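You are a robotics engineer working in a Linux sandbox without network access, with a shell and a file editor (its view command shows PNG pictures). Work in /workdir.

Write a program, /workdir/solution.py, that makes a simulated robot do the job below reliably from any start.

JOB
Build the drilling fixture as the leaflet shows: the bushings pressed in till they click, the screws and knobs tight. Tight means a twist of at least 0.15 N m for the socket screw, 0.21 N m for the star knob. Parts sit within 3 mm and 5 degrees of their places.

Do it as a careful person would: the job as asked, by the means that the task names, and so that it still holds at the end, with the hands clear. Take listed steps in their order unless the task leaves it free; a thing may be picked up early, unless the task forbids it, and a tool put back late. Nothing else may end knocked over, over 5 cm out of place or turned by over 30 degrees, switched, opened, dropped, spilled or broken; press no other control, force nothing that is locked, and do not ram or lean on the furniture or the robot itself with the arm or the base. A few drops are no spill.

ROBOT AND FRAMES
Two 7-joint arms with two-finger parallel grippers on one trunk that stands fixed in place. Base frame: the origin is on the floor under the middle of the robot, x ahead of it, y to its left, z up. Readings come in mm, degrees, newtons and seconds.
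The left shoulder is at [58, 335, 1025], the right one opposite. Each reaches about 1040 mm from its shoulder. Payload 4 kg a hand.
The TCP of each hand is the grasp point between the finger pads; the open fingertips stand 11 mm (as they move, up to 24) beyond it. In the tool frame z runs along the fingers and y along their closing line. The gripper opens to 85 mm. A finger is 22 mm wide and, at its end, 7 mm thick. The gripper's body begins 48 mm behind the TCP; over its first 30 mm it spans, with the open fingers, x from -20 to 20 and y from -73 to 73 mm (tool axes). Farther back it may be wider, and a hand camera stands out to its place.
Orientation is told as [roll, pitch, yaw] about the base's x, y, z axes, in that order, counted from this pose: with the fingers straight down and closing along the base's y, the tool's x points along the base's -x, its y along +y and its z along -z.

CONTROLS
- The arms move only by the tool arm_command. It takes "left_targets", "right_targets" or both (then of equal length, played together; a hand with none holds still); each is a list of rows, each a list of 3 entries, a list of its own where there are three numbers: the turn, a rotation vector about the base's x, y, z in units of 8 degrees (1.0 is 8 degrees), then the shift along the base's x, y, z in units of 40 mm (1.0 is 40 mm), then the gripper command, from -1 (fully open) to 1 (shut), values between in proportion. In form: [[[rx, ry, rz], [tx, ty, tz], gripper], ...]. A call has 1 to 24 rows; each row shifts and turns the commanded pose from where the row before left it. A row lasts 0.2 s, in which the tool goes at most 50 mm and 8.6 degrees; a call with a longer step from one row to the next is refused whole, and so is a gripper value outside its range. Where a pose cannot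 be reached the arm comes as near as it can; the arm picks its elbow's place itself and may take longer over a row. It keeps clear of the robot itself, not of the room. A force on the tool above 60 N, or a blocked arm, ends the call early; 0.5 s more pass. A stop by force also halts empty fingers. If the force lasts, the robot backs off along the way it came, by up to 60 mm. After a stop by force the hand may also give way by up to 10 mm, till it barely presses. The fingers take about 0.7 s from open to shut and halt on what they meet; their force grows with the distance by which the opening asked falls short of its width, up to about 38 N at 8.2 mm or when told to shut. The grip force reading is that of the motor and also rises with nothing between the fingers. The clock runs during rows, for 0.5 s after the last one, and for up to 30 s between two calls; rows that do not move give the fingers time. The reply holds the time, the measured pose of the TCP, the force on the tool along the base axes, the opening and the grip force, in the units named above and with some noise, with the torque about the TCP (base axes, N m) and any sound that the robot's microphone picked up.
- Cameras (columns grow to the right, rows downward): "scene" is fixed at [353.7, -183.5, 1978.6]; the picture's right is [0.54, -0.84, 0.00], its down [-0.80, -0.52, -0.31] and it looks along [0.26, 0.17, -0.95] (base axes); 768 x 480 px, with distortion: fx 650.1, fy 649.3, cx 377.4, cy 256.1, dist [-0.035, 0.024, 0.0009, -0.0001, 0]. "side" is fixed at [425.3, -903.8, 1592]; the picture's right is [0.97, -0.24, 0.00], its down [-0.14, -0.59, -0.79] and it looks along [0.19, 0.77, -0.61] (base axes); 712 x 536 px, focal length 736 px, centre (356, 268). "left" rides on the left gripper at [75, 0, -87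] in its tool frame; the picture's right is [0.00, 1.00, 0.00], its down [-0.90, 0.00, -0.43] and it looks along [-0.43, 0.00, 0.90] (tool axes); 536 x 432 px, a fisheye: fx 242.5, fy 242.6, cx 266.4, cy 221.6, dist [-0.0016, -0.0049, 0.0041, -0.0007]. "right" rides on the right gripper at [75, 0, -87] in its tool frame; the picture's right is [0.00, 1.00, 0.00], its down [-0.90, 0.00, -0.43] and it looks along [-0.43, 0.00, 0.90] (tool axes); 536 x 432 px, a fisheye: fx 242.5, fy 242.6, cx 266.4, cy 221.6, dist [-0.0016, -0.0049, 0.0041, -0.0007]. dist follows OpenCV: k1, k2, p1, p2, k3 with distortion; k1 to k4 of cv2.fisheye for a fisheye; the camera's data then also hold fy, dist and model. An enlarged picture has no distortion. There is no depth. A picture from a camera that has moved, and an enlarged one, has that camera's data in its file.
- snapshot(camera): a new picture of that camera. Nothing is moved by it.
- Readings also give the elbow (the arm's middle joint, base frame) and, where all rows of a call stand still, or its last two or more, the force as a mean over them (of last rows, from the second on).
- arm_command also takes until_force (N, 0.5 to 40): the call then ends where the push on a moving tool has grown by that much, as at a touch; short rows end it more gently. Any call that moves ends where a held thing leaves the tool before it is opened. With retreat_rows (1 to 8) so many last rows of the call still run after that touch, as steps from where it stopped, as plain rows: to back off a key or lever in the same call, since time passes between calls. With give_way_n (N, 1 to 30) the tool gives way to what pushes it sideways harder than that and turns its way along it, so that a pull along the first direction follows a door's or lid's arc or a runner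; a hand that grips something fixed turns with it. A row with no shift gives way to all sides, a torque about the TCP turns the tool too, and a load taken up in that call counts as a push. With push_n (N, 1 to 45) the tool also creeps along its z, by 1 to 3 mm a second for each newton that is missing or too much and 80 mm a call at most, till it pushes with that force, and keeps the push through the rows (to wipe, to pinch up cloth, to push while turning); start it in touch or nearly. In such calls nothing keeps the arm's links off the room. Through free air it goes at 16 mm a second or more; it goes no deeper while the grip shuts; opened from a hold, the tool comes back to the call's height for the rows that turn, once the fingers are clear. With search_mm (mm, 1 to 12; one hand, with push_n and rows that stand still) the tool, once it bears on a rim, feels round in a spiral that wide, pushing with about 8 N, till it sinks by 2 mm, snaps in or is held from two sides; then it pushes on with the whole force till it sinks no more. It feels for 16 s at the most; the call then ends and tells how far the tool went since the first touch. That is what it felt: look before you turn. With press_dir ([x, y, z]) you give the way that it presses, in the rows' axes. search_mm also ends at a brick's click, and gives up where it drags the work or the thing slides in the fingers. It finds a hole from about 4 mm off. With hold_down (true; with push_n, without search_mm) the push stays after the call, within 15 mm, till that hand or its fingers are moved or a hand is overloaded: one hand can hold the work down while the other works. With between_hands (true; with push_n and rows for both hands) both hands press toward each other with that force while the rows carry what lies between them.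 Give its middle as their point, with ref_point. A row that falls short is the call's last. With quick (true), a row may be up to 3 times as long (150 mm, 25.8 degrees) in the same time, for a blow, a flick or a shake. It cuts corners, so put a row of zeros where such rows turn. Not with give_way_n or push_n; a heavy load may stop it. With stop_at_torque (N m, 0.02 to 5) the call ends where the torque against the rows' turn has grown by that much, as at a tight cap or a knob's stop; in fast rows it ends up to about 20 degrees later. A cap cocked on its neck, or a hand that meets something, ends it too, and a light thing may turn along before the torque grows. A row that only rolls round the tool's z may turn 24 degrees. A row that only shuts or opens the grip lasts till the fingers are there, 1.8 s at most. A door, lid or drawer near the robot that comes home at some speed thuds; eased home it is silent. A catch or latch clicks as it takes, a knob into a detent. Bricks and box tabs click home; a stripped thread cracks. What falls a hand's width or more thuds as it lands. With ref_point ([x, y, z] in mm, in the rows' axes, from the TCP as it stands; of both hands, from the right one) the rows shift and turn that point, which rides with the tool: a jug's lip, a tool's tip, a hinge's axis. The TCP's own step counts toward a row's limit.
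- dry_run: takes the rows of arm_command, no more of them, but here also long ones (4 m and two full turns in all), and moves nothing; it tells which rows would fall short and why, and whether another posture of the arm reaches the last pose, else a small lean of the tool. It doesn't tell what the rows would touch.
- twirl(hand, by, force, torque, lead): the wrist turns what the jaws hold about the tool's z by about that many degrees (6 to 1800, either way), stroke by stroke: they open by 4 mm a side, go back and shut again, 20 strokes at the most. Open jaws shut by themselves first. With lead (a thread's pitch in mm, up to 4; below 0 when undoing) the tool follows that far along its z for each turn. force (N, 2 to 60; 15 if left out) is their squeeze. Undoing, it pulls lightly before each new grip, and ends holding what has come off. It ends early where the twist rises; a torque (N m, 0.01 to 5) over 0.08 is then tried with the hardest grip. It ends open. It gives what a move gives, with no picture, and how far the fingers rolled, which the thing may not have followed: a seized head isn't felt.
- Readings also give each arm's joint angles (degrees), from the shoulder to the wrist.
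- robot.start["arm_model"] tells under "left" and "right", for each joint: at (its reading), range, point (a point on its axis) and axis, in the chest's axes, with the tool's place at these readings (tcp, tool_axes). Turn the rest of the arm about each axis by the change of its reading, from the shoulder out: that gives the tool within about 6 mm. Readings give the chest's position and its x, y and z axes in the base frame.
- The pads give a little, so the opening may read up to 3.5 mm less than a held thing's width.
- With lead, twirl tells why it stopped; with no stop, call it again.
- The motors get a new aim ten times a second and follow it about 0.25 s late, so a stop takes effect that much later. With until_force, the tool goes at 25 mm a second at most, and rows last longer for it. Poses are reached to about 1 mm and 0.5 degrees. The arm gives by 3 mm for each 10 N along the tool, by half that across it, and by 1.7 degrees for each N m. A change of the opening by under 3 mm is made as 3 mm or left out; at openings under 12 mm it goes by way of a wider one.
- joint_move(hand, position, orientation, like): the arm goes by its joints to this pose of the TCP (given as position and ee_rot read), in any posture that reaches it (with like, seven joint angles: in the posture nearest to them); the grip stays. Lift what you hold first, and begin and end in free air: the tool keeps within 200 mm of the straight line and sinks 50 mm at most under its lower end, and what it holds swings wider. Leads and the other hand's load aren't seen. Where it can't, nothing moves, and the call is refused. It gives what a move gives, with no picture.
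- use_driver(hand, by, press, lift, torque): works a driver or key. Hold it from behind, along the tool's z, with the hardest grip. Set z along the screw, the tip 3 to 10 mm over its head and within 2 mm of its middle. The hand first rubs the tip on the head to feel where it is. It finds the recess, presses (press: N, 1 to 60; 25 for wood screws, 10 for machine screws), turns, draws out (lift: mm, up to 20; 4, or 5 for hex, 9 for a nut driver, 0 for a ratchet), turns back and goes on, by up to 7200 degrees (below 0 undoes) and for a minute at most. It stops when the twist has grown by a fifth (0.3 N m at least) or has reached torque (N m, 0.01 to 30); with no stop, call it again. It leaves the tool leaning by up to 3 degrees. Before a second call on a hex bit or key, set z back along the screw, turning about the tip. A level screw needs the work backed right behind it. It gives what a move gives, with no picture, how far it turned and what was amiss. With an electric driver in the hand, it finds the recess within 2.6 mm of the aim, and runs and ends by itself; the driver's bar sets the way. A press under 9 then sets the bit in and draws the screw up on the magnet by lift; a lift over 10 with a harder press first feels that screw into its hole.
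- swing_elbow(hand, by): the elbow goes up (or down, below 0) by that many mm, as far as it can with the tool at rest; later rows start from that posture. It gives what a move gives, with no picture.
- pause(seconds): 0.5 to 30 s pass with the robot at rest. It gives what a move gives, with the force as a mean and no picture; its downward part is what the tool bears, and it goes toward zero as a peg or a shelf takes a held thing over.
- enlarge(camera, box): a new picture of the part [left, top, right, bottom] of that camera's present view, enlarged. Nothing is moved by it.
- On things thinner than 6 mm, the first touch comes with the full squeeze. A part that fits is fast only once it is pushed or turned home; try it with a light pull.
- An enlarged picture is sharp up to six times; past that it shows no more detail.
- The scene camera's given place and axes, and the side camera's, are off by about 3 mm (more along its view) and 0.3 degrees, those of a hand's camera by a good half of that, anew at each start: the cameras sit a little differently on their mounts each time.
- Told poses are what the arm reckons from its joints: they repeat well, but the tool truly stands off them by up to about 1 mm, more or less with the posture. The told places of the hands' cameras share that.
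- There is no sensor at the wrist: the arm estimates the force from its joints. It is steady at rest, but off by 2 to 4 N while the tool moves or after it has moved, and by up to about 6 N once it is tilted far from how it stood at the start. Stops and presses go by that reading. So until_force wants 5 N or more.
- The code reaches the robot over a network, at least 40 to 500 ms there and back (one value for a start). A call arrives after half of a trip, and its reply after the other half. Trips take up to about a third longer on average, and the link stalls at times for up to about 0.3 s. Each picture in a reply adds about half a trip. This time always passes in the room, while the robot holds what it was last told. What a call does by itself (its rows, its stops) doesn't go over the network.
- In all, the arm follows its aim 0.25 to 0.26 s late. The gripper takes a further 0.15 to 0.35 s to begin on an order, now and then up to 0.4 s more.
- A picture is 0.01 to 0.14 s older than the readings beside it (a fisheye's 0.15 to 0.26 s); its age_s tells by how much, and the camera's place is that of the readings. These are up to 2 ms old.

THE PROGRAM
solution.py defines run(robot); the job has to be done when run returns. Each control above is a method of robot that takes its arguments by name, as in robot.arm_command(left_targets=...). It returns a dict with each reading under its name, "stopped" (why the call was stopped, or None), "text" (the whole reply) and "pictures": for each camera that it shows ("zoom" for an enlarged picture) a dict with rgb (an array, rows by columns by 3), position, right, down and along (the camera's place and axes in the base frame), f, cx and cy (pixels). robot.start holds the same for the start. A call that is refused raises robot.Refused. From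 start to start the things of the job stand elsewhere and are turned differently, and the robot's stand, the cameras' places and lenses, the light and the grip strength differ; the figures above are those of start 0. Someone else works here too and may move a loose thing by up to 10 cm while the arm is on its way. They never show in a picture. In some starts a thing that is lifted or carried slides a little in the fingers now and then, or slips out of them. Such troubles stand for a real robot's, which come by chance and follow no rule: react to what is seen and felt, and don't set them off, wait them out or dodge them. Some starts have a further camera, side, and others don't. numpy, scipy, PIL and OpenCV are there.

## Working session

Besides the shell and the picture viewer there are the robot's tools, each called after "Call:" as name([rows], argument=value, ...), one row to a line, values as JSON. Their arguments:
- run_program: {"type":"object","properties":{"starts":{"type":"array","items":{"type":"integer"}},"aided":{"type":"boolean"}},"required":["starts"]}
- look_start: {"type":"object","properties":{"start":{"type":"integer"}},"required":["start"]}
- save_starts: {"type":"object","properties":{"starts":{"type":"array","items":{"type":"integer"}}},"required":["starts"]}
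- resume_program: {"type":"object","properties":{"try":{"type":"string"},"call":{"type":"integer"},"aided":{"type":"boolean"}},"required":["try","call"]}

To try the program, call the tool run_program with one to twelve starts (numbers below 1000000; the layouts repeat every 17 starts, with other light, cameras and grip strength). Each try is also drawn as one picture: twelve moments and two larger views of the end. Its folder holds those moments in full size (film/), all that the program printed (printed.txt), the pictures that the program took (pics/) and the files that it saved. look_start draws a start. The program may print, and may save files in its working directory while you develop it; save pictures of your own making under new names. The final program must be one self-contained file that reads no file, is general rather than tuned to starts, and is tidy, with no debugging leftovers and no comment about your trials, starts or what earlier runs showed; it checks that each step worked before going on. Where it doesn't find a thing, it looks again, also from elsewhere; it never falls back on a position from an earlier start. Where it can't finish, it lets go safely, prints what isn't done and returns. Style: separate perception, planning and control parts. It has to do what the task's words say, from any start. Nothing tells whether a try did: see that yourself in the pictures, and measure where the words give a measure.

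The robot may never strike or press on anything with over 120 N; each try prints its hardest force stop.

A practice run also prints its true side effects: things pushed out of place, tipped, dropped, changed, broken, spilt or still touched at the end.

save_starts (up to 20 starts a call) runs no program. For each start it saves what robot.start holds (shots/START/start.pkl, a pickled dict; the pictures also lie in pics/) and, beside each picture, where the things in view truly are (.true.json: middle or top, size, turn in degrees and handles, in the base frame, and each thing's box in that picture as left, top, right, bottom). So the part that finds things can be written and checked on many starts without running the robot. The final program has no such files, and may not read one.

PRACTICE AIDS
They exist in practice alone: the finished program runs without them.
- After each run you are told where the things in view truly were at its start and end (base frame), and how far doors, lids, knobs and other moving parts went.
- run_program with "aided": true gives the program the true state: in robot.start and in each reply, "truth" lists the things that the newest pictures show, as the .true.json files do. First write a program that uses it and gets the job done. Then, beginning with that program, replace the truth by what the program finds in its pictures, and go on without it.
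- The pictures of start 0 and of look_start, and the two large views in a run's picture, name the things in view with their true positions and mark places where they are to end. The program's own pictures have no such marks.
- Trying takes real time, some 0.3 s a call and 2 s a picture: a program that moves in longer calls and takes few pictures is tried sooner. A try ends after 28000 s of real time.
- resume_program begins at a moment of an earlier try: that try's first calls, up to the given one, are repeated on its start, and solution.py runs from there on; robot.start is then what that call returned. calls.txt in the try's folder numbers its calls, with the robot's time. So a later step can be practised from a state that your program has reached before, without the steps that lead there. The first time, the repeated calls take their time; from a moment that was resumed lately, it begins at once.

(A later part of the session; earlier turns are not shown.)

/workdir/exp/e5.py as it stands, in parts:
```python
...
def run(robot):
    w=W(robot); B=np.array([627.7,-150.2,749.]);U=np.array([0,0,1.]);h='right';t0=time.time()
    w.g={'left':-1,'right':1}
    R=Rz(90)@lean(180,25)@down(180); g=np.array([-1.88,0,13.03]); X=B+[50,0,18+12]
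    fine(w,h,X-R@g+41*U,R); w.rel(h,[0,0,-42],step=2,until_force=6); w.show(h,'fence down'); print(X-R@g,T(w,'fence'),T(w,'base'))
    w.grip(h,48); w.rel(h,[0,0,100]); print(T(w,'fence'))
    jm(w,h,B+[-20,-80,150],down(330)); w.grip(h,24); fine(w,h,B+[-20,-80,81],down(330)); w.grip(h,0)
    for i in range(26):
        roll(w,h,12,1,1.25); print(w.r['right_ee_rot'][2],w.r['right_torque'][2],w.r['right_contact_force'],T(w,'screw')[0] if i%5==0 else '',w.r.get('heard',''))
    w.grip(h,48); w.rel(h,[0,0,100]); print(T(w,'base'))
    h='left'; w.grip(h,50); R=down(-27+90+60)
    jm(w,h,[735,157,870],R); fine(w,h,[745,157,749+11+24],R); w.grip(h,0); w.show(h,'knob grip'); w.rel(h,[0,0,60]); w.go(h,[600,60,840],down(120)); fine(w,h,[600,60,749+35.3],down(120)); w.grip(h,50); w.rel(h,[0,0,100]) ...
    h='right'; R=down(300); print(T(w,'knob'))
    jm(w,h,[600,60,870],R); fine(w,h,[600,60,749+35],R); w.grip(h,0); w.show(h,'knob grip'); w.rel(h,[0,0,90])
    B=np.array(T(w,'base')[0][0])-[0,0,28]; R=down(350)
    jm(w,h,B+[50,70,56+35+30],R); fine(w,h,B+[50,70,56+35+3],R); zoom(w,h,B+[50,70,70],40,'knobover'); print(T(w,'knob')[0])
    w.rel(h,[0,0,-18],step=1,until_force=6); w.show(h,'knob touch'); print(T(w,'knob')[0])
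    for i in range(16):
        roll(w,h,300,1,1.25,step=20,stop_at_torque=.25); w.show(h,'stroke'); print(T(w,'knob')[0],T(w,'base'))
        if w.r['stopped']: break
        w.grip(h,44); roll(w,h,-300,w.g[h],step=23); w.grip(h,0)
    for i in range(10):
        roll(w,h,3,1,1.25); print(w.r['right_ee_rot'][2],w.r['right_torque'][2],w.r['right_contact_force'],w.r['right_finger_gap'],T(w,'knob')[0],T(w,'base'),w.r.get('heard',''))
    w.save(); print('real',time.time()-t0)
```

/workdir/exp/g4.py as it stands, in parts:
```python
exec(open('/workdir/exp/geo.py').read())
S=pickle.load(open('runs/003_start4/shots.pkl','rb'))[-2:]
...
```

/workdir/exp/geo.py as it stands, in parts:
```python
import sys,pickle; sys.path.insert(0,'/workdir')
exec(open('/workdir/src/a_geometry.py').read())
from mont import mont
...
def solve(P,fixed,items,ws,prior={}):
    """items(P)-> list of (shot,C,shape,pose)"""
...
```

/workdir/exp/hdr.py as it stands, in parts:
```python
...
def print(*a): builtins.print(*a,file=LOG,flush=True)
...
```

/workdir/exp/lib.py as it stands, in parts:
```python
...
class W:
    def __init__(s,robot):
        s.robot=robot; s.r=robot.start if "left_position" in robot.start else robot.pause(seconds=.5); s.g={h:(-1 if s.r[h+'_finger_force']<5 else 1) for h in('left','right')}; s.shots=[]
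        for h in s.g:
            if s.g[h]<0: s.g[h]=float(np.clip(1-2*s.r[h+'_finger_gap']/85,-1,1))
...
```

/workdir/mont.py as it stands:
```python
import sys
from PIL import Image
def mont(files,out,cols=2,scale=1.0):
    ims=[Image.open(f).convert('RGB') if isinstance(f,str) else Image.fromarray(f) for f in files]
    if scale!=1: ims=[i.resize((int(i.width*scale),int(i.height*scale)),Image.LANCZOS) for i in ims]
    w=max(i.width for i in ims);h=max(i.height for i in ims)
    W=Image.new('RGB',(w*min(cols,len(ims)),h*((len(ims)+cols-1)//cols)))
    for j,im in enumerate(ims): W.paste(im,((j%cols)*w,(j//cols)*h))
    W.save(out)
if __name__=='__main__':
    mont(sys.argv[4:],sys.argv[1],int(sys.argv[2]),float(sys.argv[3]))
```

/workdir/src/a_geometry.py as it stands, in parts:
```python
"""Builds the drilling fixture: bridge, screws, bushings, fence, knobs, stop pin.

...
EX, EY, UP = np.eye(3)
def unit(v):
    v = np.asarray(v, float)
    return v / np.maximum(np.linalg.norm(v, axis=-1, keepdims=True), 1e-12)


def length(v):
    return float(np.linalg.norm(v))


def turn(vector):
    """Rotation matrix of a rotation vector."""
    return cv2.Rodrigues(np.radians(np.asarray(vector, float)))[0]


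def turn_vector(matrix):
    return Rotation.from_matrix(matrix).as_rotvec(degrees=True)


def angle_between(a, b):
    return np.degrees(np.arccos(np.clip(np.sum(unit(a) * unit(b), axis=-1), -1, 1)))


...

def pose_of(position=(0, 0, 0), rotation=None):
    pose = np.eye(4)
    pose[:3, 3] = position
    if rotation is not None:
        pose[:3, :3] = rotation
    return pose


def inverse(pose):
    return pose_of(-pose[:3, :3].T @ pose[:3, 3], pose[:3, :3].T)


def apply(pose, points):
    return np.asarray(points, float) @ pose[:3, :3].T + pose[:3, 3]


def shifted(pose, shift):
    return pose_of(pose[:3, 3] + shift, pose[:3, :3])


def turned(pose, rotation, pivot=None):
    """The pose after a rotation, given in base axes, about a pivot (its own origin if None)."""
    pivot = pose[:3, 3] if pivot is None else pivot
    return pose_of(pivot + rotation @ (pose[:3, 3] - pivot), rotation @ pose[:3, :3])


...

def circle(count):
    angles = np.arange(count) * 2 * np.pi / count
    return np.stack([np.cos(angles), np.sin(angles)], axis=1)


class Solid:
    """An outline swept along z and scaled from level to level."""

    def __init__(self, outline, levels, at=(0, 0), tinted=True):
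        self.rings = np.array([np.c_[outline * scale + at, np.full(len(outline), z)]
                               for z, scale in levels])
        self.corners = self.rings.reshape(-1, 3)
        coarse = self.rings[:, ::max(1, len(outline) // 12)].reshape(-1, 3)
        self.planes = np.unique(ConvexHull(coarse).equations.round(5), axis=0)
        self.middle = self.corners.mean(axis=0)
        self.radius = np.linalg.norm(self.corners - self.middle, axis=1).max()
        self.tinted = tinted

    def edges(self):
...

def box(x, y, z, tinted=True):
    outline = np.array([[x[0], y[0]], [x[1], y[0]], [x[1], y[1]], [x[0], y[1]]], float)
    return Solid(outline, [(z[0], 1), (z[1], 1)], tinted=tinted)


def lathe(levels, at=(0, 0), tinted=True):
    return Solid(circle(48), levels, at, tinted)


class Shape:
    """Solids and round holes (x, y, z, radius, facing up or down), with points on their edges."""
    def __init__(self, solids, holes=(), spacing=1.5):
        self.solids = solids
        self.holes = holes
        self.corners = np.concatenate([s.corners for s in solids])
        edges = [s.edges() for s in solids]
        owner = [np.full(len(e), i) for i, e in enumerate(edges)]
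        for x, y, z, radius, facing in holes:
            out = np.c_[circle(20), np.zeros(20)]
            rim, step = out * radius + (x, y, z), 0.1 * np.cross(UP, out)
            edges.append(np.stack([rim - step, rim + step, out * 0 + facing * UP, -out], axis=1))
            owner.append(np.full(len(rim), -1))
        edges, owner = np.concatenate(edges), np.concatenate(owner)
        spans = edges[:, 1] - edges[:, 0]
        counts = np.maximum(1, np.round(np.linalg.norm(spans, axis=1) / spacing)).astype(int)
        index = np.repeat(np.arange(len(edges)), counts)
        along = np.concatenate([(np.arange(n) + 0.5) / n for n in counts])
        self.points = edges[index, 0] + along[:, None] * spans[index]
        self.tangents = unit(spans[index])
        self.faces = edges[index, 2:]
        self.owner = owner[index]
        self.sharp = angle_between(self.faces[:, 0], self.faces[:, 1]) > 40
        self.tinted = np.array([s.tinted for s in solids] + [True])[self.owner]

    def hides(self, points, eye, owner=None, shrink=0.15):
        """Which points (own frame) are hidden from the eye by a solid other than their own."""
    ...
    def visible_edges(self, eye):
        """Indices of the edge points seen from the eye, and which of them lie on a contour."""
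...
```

View /tmp/l.png

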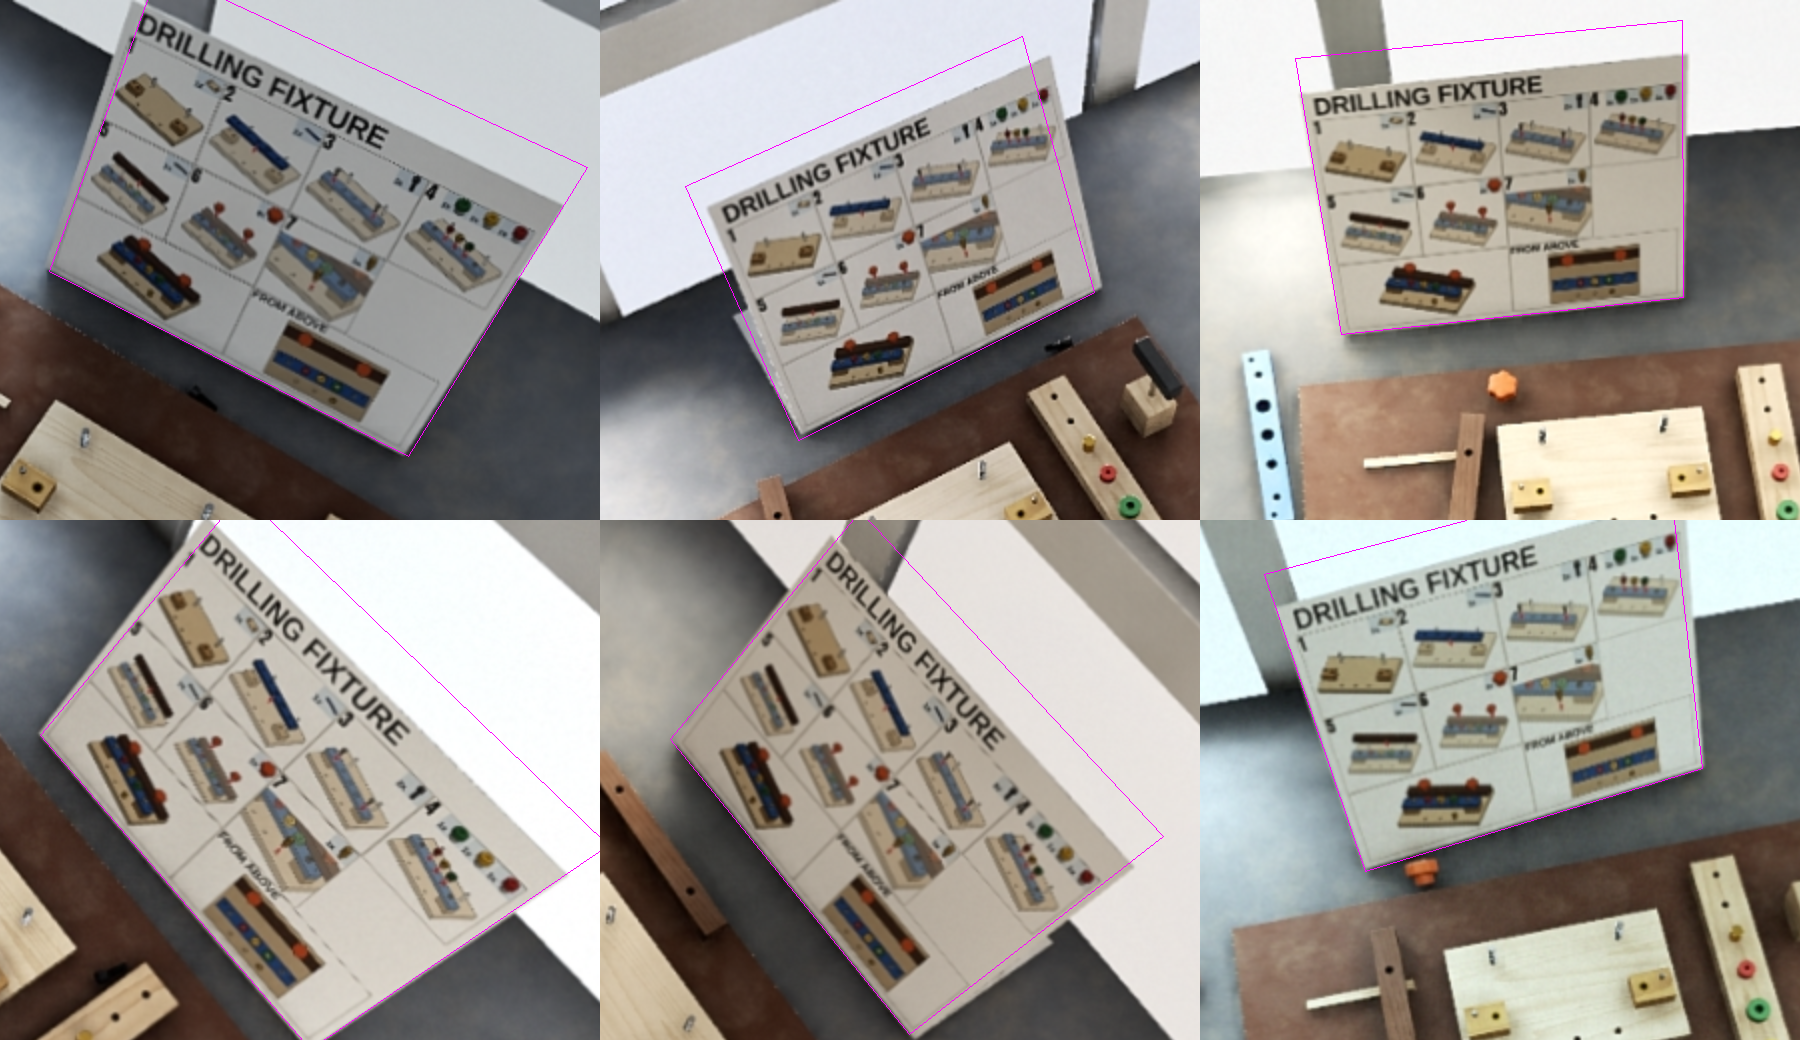

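```bash
cd /workdir; python3 - <<'E'
s=open('src/a_geometry.py').read()
s=s.replace('''    """An outline swept along z and scaled from level to level."""

    def __init__(self, outline, levels, at=(0, 0), tinted=True):
        self.rings = np.array([np.c_[outline * scale + at, np.full(len(outline), z)]
                               for z, scale in levels])''','''    """An outline swept along z, scaled from level to level and possibly slanting toward x."""

    def __init__(self, outline, levels, at=(0, 0), tinted=True, slant=0.0):
        self.rings = np.array([np.c_[outline * scale + at + (slant * z, 0), np.full(len(outline), z)]
                               for z, scale in levels])''')
s=s.replace('''def box(x, y, z, tinted=True):''','''def box(x, y, z, tinted=True, slant=0.0):''').replace("[(z[0], 1), (z[1], 1)], tinted=tinted)","[(z[0], 1), (z[1], 1)], tinted=tinted, slant=slant)")
s=s.replace('''        self.corners = np.concatenate([s.corners for s in solids])
        edges =''','''        self.corners = np.concatenate([s.corners for s in solids])
        self.size = np.ptp(self.corners, axis=0)
        self.middle = self.corners.min(axis=0) + self.size / 2
        self.radius = np.linalg.norm(self.corners - self.middle, axis=1).max()
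        edges =''')
s=s.replace('''def circle(count):''','''def ramp(value, zero, one):
    """Rises from 0 to 1 as the value goes from one bound to the other."""
    return np.clip((value - zero) / (one - zero), 0, 1)


def circle(count):''')
open('src/a_geometry.py','w').write(s)
E
cat > src/b_parts.py <<'E'
@dataclass(frozen=True)
class Colour:
    """Ranges of hue (degrees), saturation and brightness."""
    hue: tuple
    saturation: tuple
    brightness: tuple


BLACK = Colour((-180, 180), (0, 1), (0, 0.3))
PALE_WOOD = Colour((20, 100), (0.0, 0.42), (0.55, 1))
BROWN = Colour((0, 35), (0.17, 0.7), (0.15, 0.92))


@dataclass(eq=False)
class Kind:
    """What is known of a sort of thing before it is seen."""
    name: str
    shape: Shape
    colour: Colour = None
    symmetry: int = 360     # the smallest turn about its z that leaves it alike; 0 if it is round
    tilts: tuple = (0,)     # angles between its z and the vertical at which it can lie
    balance: float = 0.0    # z of its centre of mass

    @property
    def small(self):
        return self.shape.radius < 40


@dataclass(eq=False)
class Thing:
    kind: Kind
    pose: np.ndarray
    built_in: bool = False

    @property
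    def middle(self):
        return apply(self.pose, self.kind.shape.middle)


def through(holes, top, bottom=0):
    return [(x, y, z, r, facing) for x, y, r in holes for z, facing in ((top, 1), (bottom, -1))]


def peg(radius, height, shank_radius, shank_length, bore=0):
    """A head on a shank, with the origin under the head."""
    head = lathe([(0, radius), (height - 0.9, radius), (height, radius - 0.9)])
    shank = lathe([(-shank_length, shank_radius - 1.1), (1.1 - shank_length, shank_radius),
                   (0, shank_radius)], tinted=not bore)
    return Shape([head, shank], through([(0, 0, bore)], height, -shank_length) if bore else (), 1.0)


def bushing(name, colour, radius, bore):
    return Kind(name, peg(radius, 11, radius - 3.5, 13, bore), colour, 0, (0, 90, 74, 180), 2)


def knob_shape():
    star = circle(72) * (16.56 + 1.44 * np.cos(np.arange(72) * np.pi / 6))[:, None]
    shape = Shape([Solid(star, [(11, 0.9), (12.9, 1), (23.35, 1), (25, 0.92)]),
                   lathe([(0, 10.3), (11, 10.3)])], [(0, 0, 0, 4, -1)], 1.0)
    shape.sharp &= shape.owner != 0
    return shape


def base_shape():
    solids = [box((-75, 75), (-120, 120), (0, 18))]
    holes = [(-56, y, 18, 4.1, 1) for y in (-45, 0, 45)]
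    for side in (1, -1):
        solids += [box((-38, -2), (90 * side - 22, 90 * side + 22), (18, 40), False),
                   lathe([(40, 3), (46.8, 3), (48, 1.8)], (-14, 101 * side), False),
                   lathe([(18, 3.9), (55, 3.9), (56, 2.9)], (50, 70 * side), False)]
        holes.append((-20, 80 * side, 40, 4, 1))
    shape = Shape(solids, holes, 3.0)
    shape.sharp &= np.isin(shape.owner, (0, 1, 4))
    return shape


def board_shape():
    """The parts board with its rack, two rests and the hex key in its stand."""
    solids = [box((-170, 170), (-350, 350), (-9, 0)),
              box((-132, 128), (-220, -170), (0, 22), False),
              box((-63, -53), (160, 278), (0, 7), False),
              box((53, 63), (160, 278), (0, 7), False),
              box((20, 70), (-310, -260), (0, 50), False),
              box((42, 48), (-288, -282), (50, 100), False),
              box((7, 83), (-295, -275), (100, 120), False)]
    rack = ((-105, 8), (-58, 9.5), (-10, 6.5), (32, 4.5), (70, 4.5), (108, 4.5))
    return Shape(solids, [(x, -195, 22, r, 1) for x, r in rack], 5.0)


BENCH = Kind("bench", Shape([box((-230, 450), (-700, 650), (-40, 0))], spacing=500))
BOARD = Kind("parts board", board_shape(), BROWN)
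LEAFLET = Kind("leaflet", Shape([box((0, 3), (-210, 210), (2, 264), slant=0.53)], spacing=6),
               Colour((-180, 180), (0, 0.25), (0.35, 1)))
BASE = Kind("base", base_shape(), PALE_WOOD)
BRIDGE = Kind("bridge", Shape([box((-16, 16), (-112, 112), (0, 14))], through(
    [(6, 101, 3.05), (0, 80, 4.3), (0, 38, 6.05), (0, 0, 7.55), (0, -38, 9.05), (0, -80, 4.3),
     (6, -101, 3.05)], 14), 3.0), Colour((190, 228), (0.3, 1), (0.25, 1)), balance=7)
FENCE = Kind("fence", Shape([box((-14, 14), (-120, 120), (0, 22))],
                            through([(0, 70, 4.5), (0, -70, 4.5)], 22), 3.0), BROWN, 180, balance=11)
SCREW = Kind("socket screw", peg(6.5, 8, 4, 25.5), BLACK, 0, (83, 180), -5)
PIN = Kind("stop pin", peg(7, 18, 4, 13), Colour((32, 58), (0.5, 1), (0.2, 1)), 0, (0, 90, 180), 6)
KNOB = Kind("star knob", knob_shape(), Colour((12, 37), (0.5, 1), (0.68, 1)), 60, (0, 90, 65, 180), 15)
RED = bushing("red bushing", Colour((-15, 10), (0.52, 1), (0.4, 1)), 9.5, 3)
YELLOW = bushing("yellow bushing", Colour((44, 64), (0.45, 1), (0.45, 1)), 11, 4)
GREEN = bushing("green bushing", Colour((105, 160), (0.3, 1), (0.18, 1)), 12.5, 5)


def tip_reach(gap):
    """How far the fingertips stand beyond the TCP at an opening."""
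    return float(np.interp(gap, [0, 13, 25, 40, 60, 85], [23.6, 24.2, 23.7, 22.4, 18.8, 11]))


@lru_cache(maxsize=None)
def gripper_shape(gap):
    """The hand in its tool frame at an opening in whole mm; the two pads come first."""
    tip, half = tip_reach(gap), gap / 2

    def pair(x, y, z):
        return [box((-x, x), sorted(side * np.array(y)), z) for side in (1, -1)]

    return Shape(pair(11, (half, half + 7), (tip - 38, tip))
                 + pair(7.5, (half, half + 13.5), (tip - 45, tip - 7))
                 + pair(14, (half, half + 33), (tip - 60, tip - 41))
                 + [box((-20, 20), (-73, 73), (-85, -48)),
                    Solid(circle(12), [(-200, 46), (-85, 46)]),
                    box((-52, -30), (-17, 17), (-120, -85)),
                    box((30, 102), (-24, 24), (-130, -90)),
                    box((80, 102), (-24, 24), (-90, -78))], spacing=4.0)


class World:
    """The things whose places are known."""

    def __init__(self):
        self.things = []

    def add(self, kind, pose):
        self.things.append(Thing(kind, pose))
        return self.things[-1]

    def forget(self, thing):
        self.things = [t for t in self.things if t is not thing]

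    def loose(self, kind):
        return [t for t in self.things if t.kind is kind and not t.built_in]

    def the(self, kind):
        return next(t for t in self.things if t.kind is kind)

    def without(self, *things):
        other = World()
        other.things = [t for t in self.things if t not in things]
        return other

    def move_base(self, pose):
        """Takes note of a new place of the base and of all that is built onto it."""
        base = self.the(BASE)
        change = pose @ inverse(base.pose)
        for thing in self.things:
            if thing.built_in or thing is base:
                thing.pose = change @ thing.pose

    def cast(self, starts, ends):
        """How far along each segment (0 to 1, or inf) a thing is met, and that thing's index."""
        starts = np.broadcast_to(starts, ends.shape)
        nearest, met = np.full(len(ends), np.inf), np.full(len(ends), -1)
        for index, thing in enumerate(self.things):
            a, b = apply(inverse(thing.pose), starts), apply(inverse(thing.pose), ends)
            rays = unit(b - a)
            for solid in thing.kind.shape.solids:
                near = np.flatnonzero(np.linalg.norm(np.cross(rays, solid.middle - a), axis=1) < solid.radius)
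                entry = solid.entry(a[near], b[near])
                closer = entry < nearest[near]
                nearest[near[closer]], met[near[closer]] = entry[closer], index
        return nearest, met

    def height_under(self, points):
        """The height of the topmost surface at each point's x and y."""
        level = self.the(BENCH).pose[2, 3]
        ends = np.c_[points[:, :2], np.full(len(points), level)]
        return level + 90 * (1 - np.minimum(self.cast(ends + 90 * UP, ends)[0], 1))

    def hole_under(self, point):
        """The height of the topmost hole right under or over a point, if there is one."""
        rims = [apply(t.pose, hole[:3]) for t in self.things if not t.kind.small
                for hole in t.kind.shape.holes]
        return max((rim[2] for rim in rims if length((rim - point)[:2]) < 9), default=None)

    def settle(self, kind, pose):
        """The pose after the thing has sunk onto what is under it and tipped lengthwise to rest."""
        shape, centre = kind.shape, apply(pose, kind.balance * UP)
        upright = pose[2, 2] > 0.9
        rim = self.hole_under(pose[:3, 3]) if kind.small and upright else None
        if rim is not None:
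            return shifted(pose, (rim - pose[2, 3]) * UP)
        along = unit(pose[:3, 1 if abs(pose[2, 2]) > 0.9 else 2] * (1, 1, 0))
        offsets = apply(pose, shape.points) - centre
        ahead, above = offsets @ along, offsets[:, 2]
        stations = np.linspace(ahead.min() + 2, ahead.max() - 2, 49)
        ground = self.height_under(centre + stations[:, None] * along)
        ground[ground > np.median(ground) + 17] = np.median(ground)
        ground = np.interp(ahead, stations, ground)

        def height(tip):
            return (ground - above * np.cos(np.radians(tip)) - ahead * np.sin(np.radians(tip))).max()

        tip = 0.0
        for step in (0.5, -0.5):
            while abs(tip) < 35 and height(tip + step) < height(tip):
                tip += step
        return shifted(turned(pose, turn(np.cross(along, UP) * tip), centre), (height(tip) - centre[2]) * UP)


E
cat > src/c_perception.py <<'E'
# ======================================================================================
# Perception: finding shapes in pictures and fitting their edges
# ======================================================================================

DIRECTIONS = circle(16)[:8]     # the directions in which edge strength is mapped


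class View:
    """An undistorted picture, its camera's pose, and the hands that may stand in the way."""

    def __init__(self, picture, camera, focus, hands=()):
        self.camera = camera
        self.f = picture["f"]
        self.centre = np.array([picture["cx"], picture["cy"]]) - 0.5
        self.image = cv2.GaussianBlur(picture["rgb"].astype(np.float32) / 255, (0, 0), 0.8)
        self.size = np.array(self.image.shape[1::-1])
        self.scale = self.f / max(apply(inverse(camera), focus)[2], 30)     # pixels per mm
        self.hands = list(hands)
        self.maps = {}

    @property
    def eye(self):
        return self.camera[:3, 3]

    def project(self, points):
        local = apply(inverse(self.camera), points)
        return self.f * local[..., :2] / np.maximum(local[..., 2:], 1) + self.centre

    def rays(self, pixels):
        return unit(np.c_[(pixels - self.centre) / self.f, np.ones(len(pixels))]) @ self.camera[:3, :3].T

    def contains(self, pixels, border=3):
        return ((pixels > border) & (pixels < self.size - 1 - border)).all(axis=-1)

    def likeness(self, colour):
        """For each pixel, from 0 to 1, how well it has a colour; black is judged by its surroundings."""
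        if colour not in self.maps:
            hue, saturation, brightness = cv2.split(cv2.cvtColor(self.image, cv2.COLOR_RGB2HSV))
            if colour is BLACK:
                span = int(16 * self.scale) | 1
                around = cv2.morphologyEx(brightness, cv2.MORPH_CLOSE, np.ones((span, span), np.uint8))
                like = ramp((brightness + 0.02) / (around + 0.02), 0.75, 0.45)
            else:
                off = np.abs((hue - np.mean(colour.hue) + 180) % 360 - 180) - np.ptp(colour.hue) / 2
                like = ramp(off, 6, 0)
                for value, (low, high) in ((saturation, colour.saturation), (brightness, colour.brightness)):
                    like = like * ramp(value, low - 0.12, low) * ramp(value, high + 0.12, high)
            self.maps[colour] = like.astype(np.float32)
        return self.maps[colour]

    def edge_strength(self, slack):
        """For each of DIRECTIONS and each pixel, how clear an edge runs across it within slack pixels."""
        if slack not in self.maps:
            smooth = cv2.GaussianBlur(self.image, (0, 0), max(0.5, 0.25 * self.scale))
            dx, dy = (cv2.Sobel(smooth, -1, i, 1 - i, scale=0.25) for i in (1, 0))
            xx, xy, yy = (dx * dx).sum(axis=2), (dx * dy).sum(axis=2), (dy * dy).sum(axis=2)
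            contrast = np.sqrt(xx + yy) * max(1, 0.25 * self.scale) / (smooth.mean(axis=2) + 0.1)
            disc = cv2.getStructuringElement(cv2.MORPH_ELLIPSE, (2 * slack + 1,) * 2)
            shares = [(c * c * xx + 2 * c * s * xy + s * s * yy) / (xx + yy + 1e-9) for c, s in DIRECTIONS]
            self.maps[slack] = np.array([cv2.dilate(
                (ramp(contrast, 0.05, 0.25) * ramp(share, 0.7, 0.93)).astype(np.float32), disc)
                for share in shares])
        return self.maps[slack]


def sample(image, pixels):
    pixels = pixels.astype(np.float32)
    return cv2.remap(image, pixels[..., 0], pixels[..., 1], cv2.INTER_LINEAR, borderMode=cv2.BORDER_REPLICATE)


class Outline:
    """The edge points of a thing that a view should show, with their places in the picture."""

    def __init__(self, kind, pose, view, others=(), most=400):
        shape = kind.shape
        index, contour = shape.visible_edges(apply(inverse(pose), view.eye))
        thinned = np.linspace(0, len(index) - 1, min(most, len(index))).astype(int)
        index, contour = index[thinned], contour[thinned]
        points = apply(pose, shape.points[index])
        pixels = view.project(points)
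        shown = view.contains(pixels) if others is not None else np.ones(len(index), bool)
        for other in [] if others is None else list(others) + view.hands:
            into = inverse(other.pose)
            shown[shown] = ~other.kind.shape.hides(apply(into, points[shown]), apply(into, view.eye), shrink=0.8)
        self.kind, self.view = kind, view
        self.share_shown = shown.sum() / max(len(shown), 1)
        index, points, self.pixels = index[shown], points[shown], pixels[shown]
        self.local = shape.points[index]
        self.on_hole = shape.owner[index] < 0
        self.bounds_colour = contour[shown] & shape.tinted[index]
        along = unit(view.project(points + 0.1 * shape.tangents[index] @ pose[:3, :3].T) - self.pixels)
        outward = view.project(points + 0.1 * shape.faces[index].sum(axis=1) @ pose[:3, :3].T) - self.pixels
        across = along[:, ::-1] * (1, -1)
        self.normals = across * np.where((across * outward).sum(axis=1) < 0, -1, 1)[:, None]

    def edges_nearby(self, width, keep=4):
        """Offsets along the normals, in pixels, of the clearest edges within a width, and their clarity."""
        view, count = self.view, len(self.pixels)
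        step = max(0.5, width / 40)
        offsets = np.arange(-width - 2 * step, width + 2.1 * step, step)
        line = self.pixels[:, None] + offsets[:, None] * self.normals[:, None]
        aside = max(1.0, 0.25 * view.scale)
        strips = [sample(view.image, line + k * aside * self.normals[:, None, ::-1] * (1, -1)) for k in (-1, 0, 1)]
        profile = sum(strips) / 3
        slope = np.linalg.norm(profile[:, 2:] - profile[:, :-2], axis=2) / step
        drift = np.linalg.norm(strips[2] - strips[0], axis=2)[:, 2:-2] / aside
        before, here, after = slope[:, :-2], slope[:, 1:-1], slope[:, 2:]
        contrast = here / (profile[:, 2:-2].mean(axis=2) + 0.1)
        clarity = ((here >= before) & (here > after)) * ramp(drift / (here + 1e-6), 0.9, 0.45)
        clarity = clarity * (0.7 * ramp(contrast, 0.04, 0.14) + 0.3 * ramp(contrast, 0.14, 0.5))
        like = sample(view.likeness(self.kind.colour), line)
        reach = int(np.ceil(2 / step))
        like = np.pad(like, ((0, 0), (reach, reach)), mode="edge")
        fall = (like[:, :-2 * reach] - like[:, 2 * reach:])[:, 2:-2]
        clarity = clarity * np.where(self.bounds_colour[:, None], np.interp(fall, (-0.5, 0, 0.5), (0.3, 0.8, 1)), 0.8)
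        places = offsets[2:-2] + 0.5 * step * (before - after) / np.minimum(before - 2 * here + after, -1e-9)
        best = np.argsort(-clarity, axis=1)[:, :keep]
        rows = np.arange(count)[:, None]
        return np.clip(places[rows, best], -2 * width, 2 * width), clarity[rows, best]

    def gradients(self, pose, pivot):
        """Change of each point's offset with a shift of the thing and a turn about a pivot."""
        view, points = self.view, apply(pose, self.local)
        local = apply(inverse(view.camera), points)
        slant = -(self.normals * local[:, :2]).sum(axis=1) / local[:, 2]
        shift = (np.c_[self.normals, slant] * view.f / local[:, 2:]) @ view.camera[:3, :3].T
        return np.c_[shift, np.radians(np.cross(points - pivot, shift))]

    def agreement(self, tolerance=0.4):
        """The share of the points that lie on an edge of the picture."""
        if len(self.pixels) < 12:
            return 0.0
        near = max(1.0, tolerance * self.view.scale)
        offsets, clarity = self.edges_nearby(2 * near)
        found = (ramp(clarity, 0.1, 0.5) * ramp(np.abs(offsets), 1.6 * near, 0.8 * near)).max(axis=1)
        return float(found.mean())


def spread(shift, tilt, spin, axes=np.eye(3)):
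    """How unsure a pose is: shifts along the axes, tilts about the first two, a spin about the third."""
    sizes = np.r_[np.broadcast_to(shift, 3), np.broadcast_to(tilt, 2), spin]
    return np.kron(np.eye(2), axes) * sizes


def fit(kind, guess, views, doubt, reach, others=()):
    """The pose near a guess at which a thing's edges meet those of the pictures, sought within reach mm."""
    pivot = apply(guess, kind.shape.middle)
    change, pose = np.zeros(6), guess
    while True:
        rows = []
        for view in views:
            outline = Outline(kind, pose, view, others)
            if len(outline.pixels) >= 6:
                width = max(2.0, reach * view.scale)
                rows.append((outline.gradients(pose, apply(pose, kind.shape.middle)) @ doubt,
                             *outline.edges_nearby(width), np.full(len(outline.pixels), width)))
        if not rows:
            return pose
        slopes, offsets, clarity, widths = (np.concatenate(column) for column in zip(*rows))
        step = np.zeros(6)
        for narrowing in np.geomspace(0.7, 0.2, 8):
            blur = np.maximum(widths * narrowing, 0.5)[:, None]
            weights = clarity * np.exp(-0.5 * ((offsets - (slopes @ step)[:, None]) / blur) ** 2)
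            weights = weights ** 2 / ((weights ** 2).sum(axis=1, keepdims=True) + 0.02) / (2 * blur) ** 2
            normal = slopes.T @ (slopes * weights.sum(axis=1, keepdims=True)) + np.eye(6)
            step = np.linalg.solve(normal, slopes.T @ (weights * offsets).sum(axis=1) - change)
        change += step
        twist = doubt @ change
        pose = shifted(turned(guess, turn(twist[3:]), pivot), twist[:3])
        if reach < max(0.6, 1.5 / max(view.scale for view in views)):
            return pose
        reach *= 0.55


def agreement(kind, pose, views, others=()):
    """How well the pictures bear out a pose, from 0 to 1; little of it in view counts against it."""
    outlines = [Outline(kind, pose, view, others) for view in views]
    shown = np.array([o.share_shown for o in outlines])
    scores = np.array([o.agreement() for o in outlines])
    return float(scores @ shown / max(shown.sum(), 1e-6) * ramp(shown.max(), 0.1, 0.4))


def attitudes(kind):
    """Rotations in which a thing may be lying, in steps that suit its size."""
    for tilt in kind.tilts:
        span = kind.symmetry if tilt % 180 == 0 else 360
        step = 12 if kind.small else 2
        for yaw in range(0, max(span, 1), step):
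            yield turn(UP * yaw) @ turn(EX * tilt)


def likely_spots(kind, view, world, step):
    """Points on the known surfaces, step mm apart, over which the picture has the thing's colour."""
    stride = max(1, round(step * view.scale))
    span = max(1, round(min(0.6 * kind.shape.size[:2].min(), 30) * view.scale))
    like = cv2.blur(view.likeness(kind.colour), (span, span))
    pixels = np.argwhere(like[::stride, ::stride] > (0.3 if kind.small else 0.4))[:, ::-1] * stride
    rays = view.rays(pixels)
    along, met = world.cast(view.eye, view.eye + 2500 * rays)
    bearing = np.array([not t.kind.small and t.kind is not LEAFLET for t in world.things] + [False])
    usable = bearing[met] & (rays[:, 2] < -0.3)
    return view.eye + 2500 * along[usable, None] * rays[usable]


def rough_poses(kind, view, world, within, count):
    """The few poses of a coarse grid, each at a place of its own, whose outline best meets edges."""
    step = max(1.5 if kind.small else kind.shape.radius / 28, 2 / view.scale)
    spots = likely_spots(kind, view, world, step)
    if within is not None:
        spots = spots[np.linalg.norm((spots - within[0])[:, :2], axis=1) < within[1]]
    strength = view.edge_strength(max(1, round(0.6 * step * view.scale)))
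    cells = np.unique(np.floor(spots[:, :2] / (70 * step)), axis=0, return_inverse=True)[1].ravel()
    found = []
    for cell in np.unique(cells):
        ground = spots[cells == cell]
        upward = (view.eye - ground) / (view.eye - ground)[:, 2:]
        for rotation in attitudes(kind):
            middle = rotation @ kind.shape.middle
            middles = ground + upward * (middle[2] - (kind.shape.corners @ rotation[2]).min())
            outline = Outline(kind, pose_of(middles.mean(axis=0) - middle, rotation), view, None, 64)
            direction = np.abs(outline.normals @ DIRECTIONS.T).argmax(axis=1)
            pixels = view.project(middles[:, None] - middle + outline.local @ rotation.T)
            inside = view.contains(pixels)
            u, v = np.moveaxis(np.rint(pixels * inside[..., None]).astype(int), -1, 0)
            scores = (strength[direction, v, u] * inside).sum(axis=1) / (inside.sum(axis=1) + 16)
            found += [(scores[i], middles[i], rotation) for i in np.argsort(-scores)[:3]]
    chosen = []
    for _, middle, rotation in sorted(found, key=lambda entry: -entry[0]):
        rivals = [r for m, r in chosen if length(m - middle) < 5 * step]
        axis = 2 if kind.small else 1
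        if len(rivals) < 3 and all(angle_between(r[:, axis], rotation[:, axis]) > 40 for r in rivals):
            chosen.append((middle, rotation))
        if len(chosen) == count:
            break
    return [pose_of(middle - rotation @ kind.shape.middle, rotation) for middle, rotation in chosen], step


def lay_along_sight(kind, pose, eye, world):
    """The resting pose that looks the same from the eye."""
    sight = apply(pose, kind.shape.middle) - eye
    rest = pose
    for _ in range(2):
        rise = (apply(world.settle(kind, rest), kind.shape.middle) - apply(pose, kind.shape.middle))[2]
        rest = shifted(pose, sight * rise / sight[2])
    return world.settle(kind, rest)


def colour_share(kind, pose, view, others=()):
    """How much of the thing's coloured body, as far as it is in view, shows its colour."""
    corners = view.project(apply(pose, kind.shape.corners))
    low, high = np.maximum(corners.min(axis=0), 0), np.minimum(corners.max(axis=0), view.size - 1)
    pixels = np.stack(np.meshgrid(*np.linspace(low, high, 24).T), axis=-1).reshape(-1, 2)
    scene = World()
    scene.things = [Thing(Kind(kind.name, Solids([solid])), pose) for solid in kind.shape.solids]
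    tinted = np.array([s.tinted for s in kind.shape.solids] + [False] * (len(others) + len(view.hands) + 1))
    scene.things += list(others) + view.hands
    pixels = pixels[tinted[scene.cast(view.eye, view.eye + 2500 * view.rays(pixels))[1]] & view.contains(pixels, 0)]
    return float(sample(view.likeness(kind.colour), pixels[None]).mean()) if len(pixels) else 0.0


def find(kind, view, world, within=None, count=6):
    """(Score, pose) of what looks like such a thing at rest, best first; within is a centre and a radius."""
    poses, step = rough_poses(kind, view, world, within, count)
    sightings = []
    for pose in poses:
        if kind.shape.radius < 130:
            pose = lay_along_sight(kind, pose, view.eye, world)
        doubt = spread((step, step, 1), 3, 10) if kind.small else spread((step, step, 2), 0.5, 2)
        pose = fit(kind, pose, [view], doubt, 1.5 * step, world.things)
        score = agreement(kind, pose, [view], world.things)
        sightings.append((score * ramp(colour_share(kind, pose, view, world.things), 0.1, 0.5), pose))
    return sorted(sightings, key=lambda entry: -entry[0])


E
cat > exp/off.py <<'E'
import sys,pickle,glob,time; sys.path.insert(0,'/workdir')
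for f in sorted(glob.glob('/workdir/src/[a-d]_*.py')): exec(compile(open(f).read(),f,'exec'))
from mont import mont
np.set_printoptions(precision=2,suppress=True,linewidth=200)
R0=np.diag([-1.,1,-1])
STARTS=(0,1,3,5,6,7,8,10,12,14,15,16)
def load(d):
    S=pickle.load(open(f'/workdir/runs/{d}/shots.pkl','rb'))
    for s in S:
        if s['rgb'].ndim<3: s['rgb']=cv2.imdecode(s['rgb'],1)
    return S
def tool(s,h=None):
    h=h or s['cam'];st=s['state'];return pose_of(st[h+'_position'],Rotation.from_euler('xyz',st[h+'_ee_rot'],degrees=True).as_matrix()@R0)
def cam(s):
    return pose_of(s['position'],Rotation.from_matrix(np.stack([s['right'],s['down'],s['along']],1)).as_matrix())
def view(s,focus,C=None):
    if 'dist' in s:
        K=np.array([[s['f'],0,s['cx']-.5],[0,s['fy'],s['cy']-.5],[0,0,1]]);K2=K.copy();K2[1,1]=s['f'];s=dict(s,rgb=cv2.undistort(s['rgb'],K,s['dist'],None,K2))
    hands=[Thing(Kind('hand',gripper_shape(round(s['state'][h+'_finger_gap']))),tool(s,h)) for h in('left','right')]
    v=View(s,cam(s) if C is None else C,np.array(focus,float),hands);v.rgb=s['rgb'];return v
def draw(v,items,others=(),crop=None,size=300):
    k=2 if crop is None else 1
    im=(v.rgb if hasattr(v,'rgb') else (v.image*255).astype(np.uint8)).copy();o=np.zeros(2);k=1
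    if crop is not None:
        c=v.project(np.array(crop[0],float));r=crop[1]*v.scale;k=size/2/r;o=c-r
        im=cv2.warpAffine(im,np.array([[k,0,-o[0]*k],[0,k,-o[1]*k]]),(size,size),flags=cv2.INTER_CUBIC)
    for kind,pose in items:
        for u in (Outline(kind,pose,v,others,250).pixels-o)*k: cv2.circle(im,(int(u[0]*16),int(u[1]*16)),10,(255,0,255),-1,cv2.LINE_AA,4)
    return im
def label(im,t): cv2.putText(im,t,(3,14),0,.45,(0,255,255),1,cv2.LINE_AA);return im
TN={'bushing bridge':BRIDGE,'fixture fence':FENCE,'stop pin':PIN,'socket screw':SCREW,'star knob':KNOB,'red drill bushing':RED,'yellow drill bushing':YELLOW,'green drill bushing':GREEN}
E
python3 - <<'E'
s=open('/workdir/src/c_perception.py').read()
old=s[s.index("    scene = World()\n    scene.things = [Thing(Kind"):s.index("    return float(sample(view.likeness(kind.colour), pixels[None])")]
new='''    ends, into = view.eye + 2500 * view.rays(pixels), inverse(pose)
    entries = np.array([s.entry(apply(into, view.eye), apply(into, ends)) for s in kind.shape.solids])
    tinted = np.array([s.tinted for s in kind.shape.solids])[entries.argmin(axis=0)]
    unhidden = entries.min(axis=0) < World(list(others) + view.hands).cast(view.eye, ends)[0]
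    pixels = pixels[tinted & unhidden & view.contains(pixels, 0)]
'''
s=s.replace(old,new);open('/workdir/src/c_perception.py','w').write(s)
s=open('/workdir/src/b_parts.py').read()
s=s.replace('''    def __init__(self):
        self.things = []
''','''    def __init__(self, things=()):
        self.things = list(things)
''').replace('''        other = World()
        other.things = [t for t in self.things if t not in things]
        return other
''','''        return World(t for t in self.things if t not in things)
''')
open('/workdir/src/b_parts.py','w').write(s)
E
cat > /tmp/t1.py <<'E'
exec(open('/workdir/exp/off.py').read())
L=[];OUT={}
for st in STARTS:
    S=load(f'009_start{st}');TR=S[0]['truth'];Y=[t for t in TR if 'red' in t['name']][0]['centre'][1]+195
    v=view(S[0],[720,0,750]);w=World();w.add(BENCH,pose_of([720,0,750]))
    t=time.time();r=find(BASE,v,w);t1=time.time()
    vb=view([s for s in S if s['tag']=='base'][0],r[0][1][:3,3]);B=fit(BASE,r[0][1],[vb],spread((5,5,15),.4,2),5)
    print(st,Y,'base',np.array([s for s,_ in r]),B[:3,3],turn_vector(B[:3,:3]),'%.2f'%agreement(BASE,B,[vb]),'%.1fs'%(t1-t))
    w.the(BENCH).pose[:3,3]=B[:3,3]-9*UP
    t=time.time();r2=find(BOARD,v,w,(B[:3,3],150));t1=time.time()
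    print('   board',np.array([s for s,_ in r2]),r2[0][1][:3,3],turn_vector(r2[0][1][:3,:3]),'%.1fs'%(t1-t))
    t=time.time();r3=find(LEAFLET,v,w);t1=time.time()
    print('   leaflet',np.array([s for s,_ in r3]),r3[0][1][:3,3],turn_vector(r3[0][1][:3,:3]),'%.1fs'%(t1-t))
    L.append(draw(v,[(BASE,B),(BOARD,r2[0][1]),(LEAFLET,r3[0][1])]))
    if st>=3: break
mont(L,'/tmp/l.png',3,.8)
E
python3 /tmp/t1.py
```

```text
0 -50.0 base [0.8  0.08 0.07 0.06 0.06 0.04] [721.34 -44.03 751.05] [ 0.26 -0.18 -0.21] 0.87 4.1s
   board [0.33 0.24 0.23 0.2  0.19 0.19] [705.91  15.8  751.02] [ 0.16 -0.05  1.13] 1.1s
   leaflet [0.9  0.55 0.4  0.37 0.29 0.25] [943.33 -37.48 745.65] [0.31 0.19 2.75] 6.0s
1 -150.0 base [0.82 0.42 0.32 0.31 0.31 0.28] [ 729.88 -147.53  755.55] [ 0.19 -0.39  0.3 ] 0.81 22.5s
   board [0.8  0.41 0.26 0.25 0.23 0.2 ] [ 720.47 -147.33  754.5 ] [-0.15  0.11  0.26] 1.0s
   leaflet [0.61 0.52 0.51 0.34 0.34 0.32] [ 948.65 -161.08  742.15] [1.12 0.4  9.76] 8.3s
3 -100.0 base [0.82 0.39 0.36 0.36 0.31 0.27] [ 721.72 -104.23  759.77] [-0.22 -0.09 -0.32] 0.80 13.2s
   board [0.85 0.46 0.3  0.29 0.28 0.27] [ 712.57 -104.7   758.45] [ 0.02  0.35 -0.22] 1.0s
   leaflet [0.92 0.38 0.37 0.37 0.35 0.31] [ 932.76 -228.78  759.75] [0.19 2.98 0.46] 7.9s
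```

```bash
cd /workdir; python3 - <<'E'
s=open('/workdir/src/c_perception.py').read()
s=s.replace('''    pixels = np.argwhere(like[::stride, ::stride] > (0.3 if kind.small else 0.4))[:, ::-1] * stride
''','''    pixels = np.argwhere(like[::stride, ::stride] >= (0 if kind is BOARD else 0.35))[:, ::-1] * stride
''').replace('''        doubt = spread((step, step, 1), 3, 10) if kind.small else spread((step, step, 2), 0.5, 2)
''','''        doubt = spread((step, step, 0.5), 1, 10) if kind.small else spread((step, step, 2), 0.1, 2)
''')
open('/workdir/src/c_perception.py','w').write(s)
E
cat >> exp/off.py <<'E'
def setup(st):
    S=load(f'009_start{st}');TR=S[0]['truth'];Y=[t for t in TR if 'red' in t['name']][0]['centre'][1]+195
    w=World();w.add(BENCH,pose_of([715,Y,740]));w.add(BOARD,pose_of([715,Y,749]));Bt=pose_of([725,Y,749]);w.add(BASE,Bt)
    t=[t for x in S for t in x['truth'] or [] if 'fixture leaflet' in t['name']][0]
    w.add(LEAFLET,pose_of([*t['centre'][:2],740],turn([0,0,t['yaw']+90]))@pose_of([-96.5,0,0]))
    sb=[s for s in S if s['tag']=='base'][0];vb=view(sb,Bt[:3,3])
    B=find(BASE,vb,World(w.things[:1]),(Bt[:3,3],30),2)[0][1];B=fit(BASE,B,[vb],spread((5,5,15),.01,2),5)
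    return S,TR,Y,w,Bt@inverse(B)@vb.camera
E
cat > /tmp/t2.py <<'E'
exec(open('/workdir/exp/off.py').read())
from multiprocessing import Pool
cv2.setNumThreads(1)
kinds=[k for k in TN.values() if any(a in k.name for a in sys.argv[1:])]
def one(st):
    S,TR,Y,w,C=setup(st);out=[];L=[]
    V=[view(s,[715,Y,750],C) for s in S if s['tag']=='tile']
    for k in kinds:
        t=time.time();r=sorted([(*x,v) for v in V for x in find(k,v,w)],key=lambda e:-e[0]);keep=[]
        for sc,p,v in r:
            m=apply(p,k.shape.middle)
            if all(length(m-apply(q,k.shape.middle))>k.shape.radius*.7 for _,q,_ in keep): keep.append((sc,p,v))
        T=np.array([t['centre'] for t in TR if TN.get(t['name']) is k]);o=f'{st} {k.name} {time.time()-t:.0f}s'
        for sc,p,v in keep[:len(T)+1]:
            m=apply(p,k.shape.middle);d=T-m;d=d[np.linalg.norm(d,axis=1).argmin()];o+=f' | {sc:.2f} '+(f'{d.round(0)} t{angle_between(p[:3,2],UP):.0f}' if length(d)<25 else 'false')
            L.append(label(draw(v,[(k,p)],w.things,(m,k.shape.radius*1.3),200),f'{st} {sc:.2f}'))
        out.append(o)
    return out,L
with Pool(2) as P: R=P.map(one,STARTS)
for i in range(len(kinds)):
    for o,_ in R: print(o[i])
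mont([x for _,L in R for x in L],'/tmp/l.png',9,1)
E
export OMP_NUM_THREADS=1; time python3 /tmp/t2.py screw
```

```text
0 socket screw 8s | 0.74 [ 0.  0. -1.] t85 | 0.66 [ 1. -0. -1.] t84 | 0.63 false
1 socket screw 10s | 0.77 [ 0. -1. -1.] t84 | 0.69 [-0. -0.  0.] t106 | 0.55 [14. -1. -6.] t177
3 socket screw 9s | 0.72 [ 0. -1. -1.] t84 | 0.59 [-0.  0. -1.] t85 | 0.57 [-13. -20.  -1.] t84
5 socket screw 10s | 0.76 [-0.  0. -1.] t83 | 0.65 [-0. -0. -1.] t84 | 0.57 false
6 socket screw 6s | 0.84 [-0. -0. -0.] t80 | 0.81 [ 1.  0. -1.] t84 | 0.54 [12. 11. -1.] t84
7 socket screw 7s | 0.72 [ 0.  0. -1.] t83 | 0.67 [-0.  0. -1.] t85 | 0.58 [ 13.   3. -12.] t178
8 socket screw 8s | 0.83 [ 0. -0. -1.] t84 | 0.69 false | 0.67 [-0. -1. -1.] t84
10 socket screw 8s | 0.81 [-0.  0. -1.] t84 | 0.72 [-0.  0. -1.] t84 | 0.65 false
12 socket screw 8s | 0.76 [-0. -0. -1.] t84 | 0.73 [-1.  0. -1.] t85 | 0.59 false
14 socket screw 9s | 0.76 [ 1. -0. -1.] t85 | 0.69 [ 0. -0. -1.] t84 | 0.54 [  9.  -4. -12.] t178
15 socket screw 5s | 0.77 [ 0. -0. -1.] t83 | 0.62 [-0.  0. -1.] t84 | 0.56 false
16 socket screw 8s | 0.76 [-0. -0. -1.] t84 | 0.71 [ 0. -1. -1.] t85 | 0.46 false
real	0m55.318s
user	1m47.040s
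sys	0m1.074s
```

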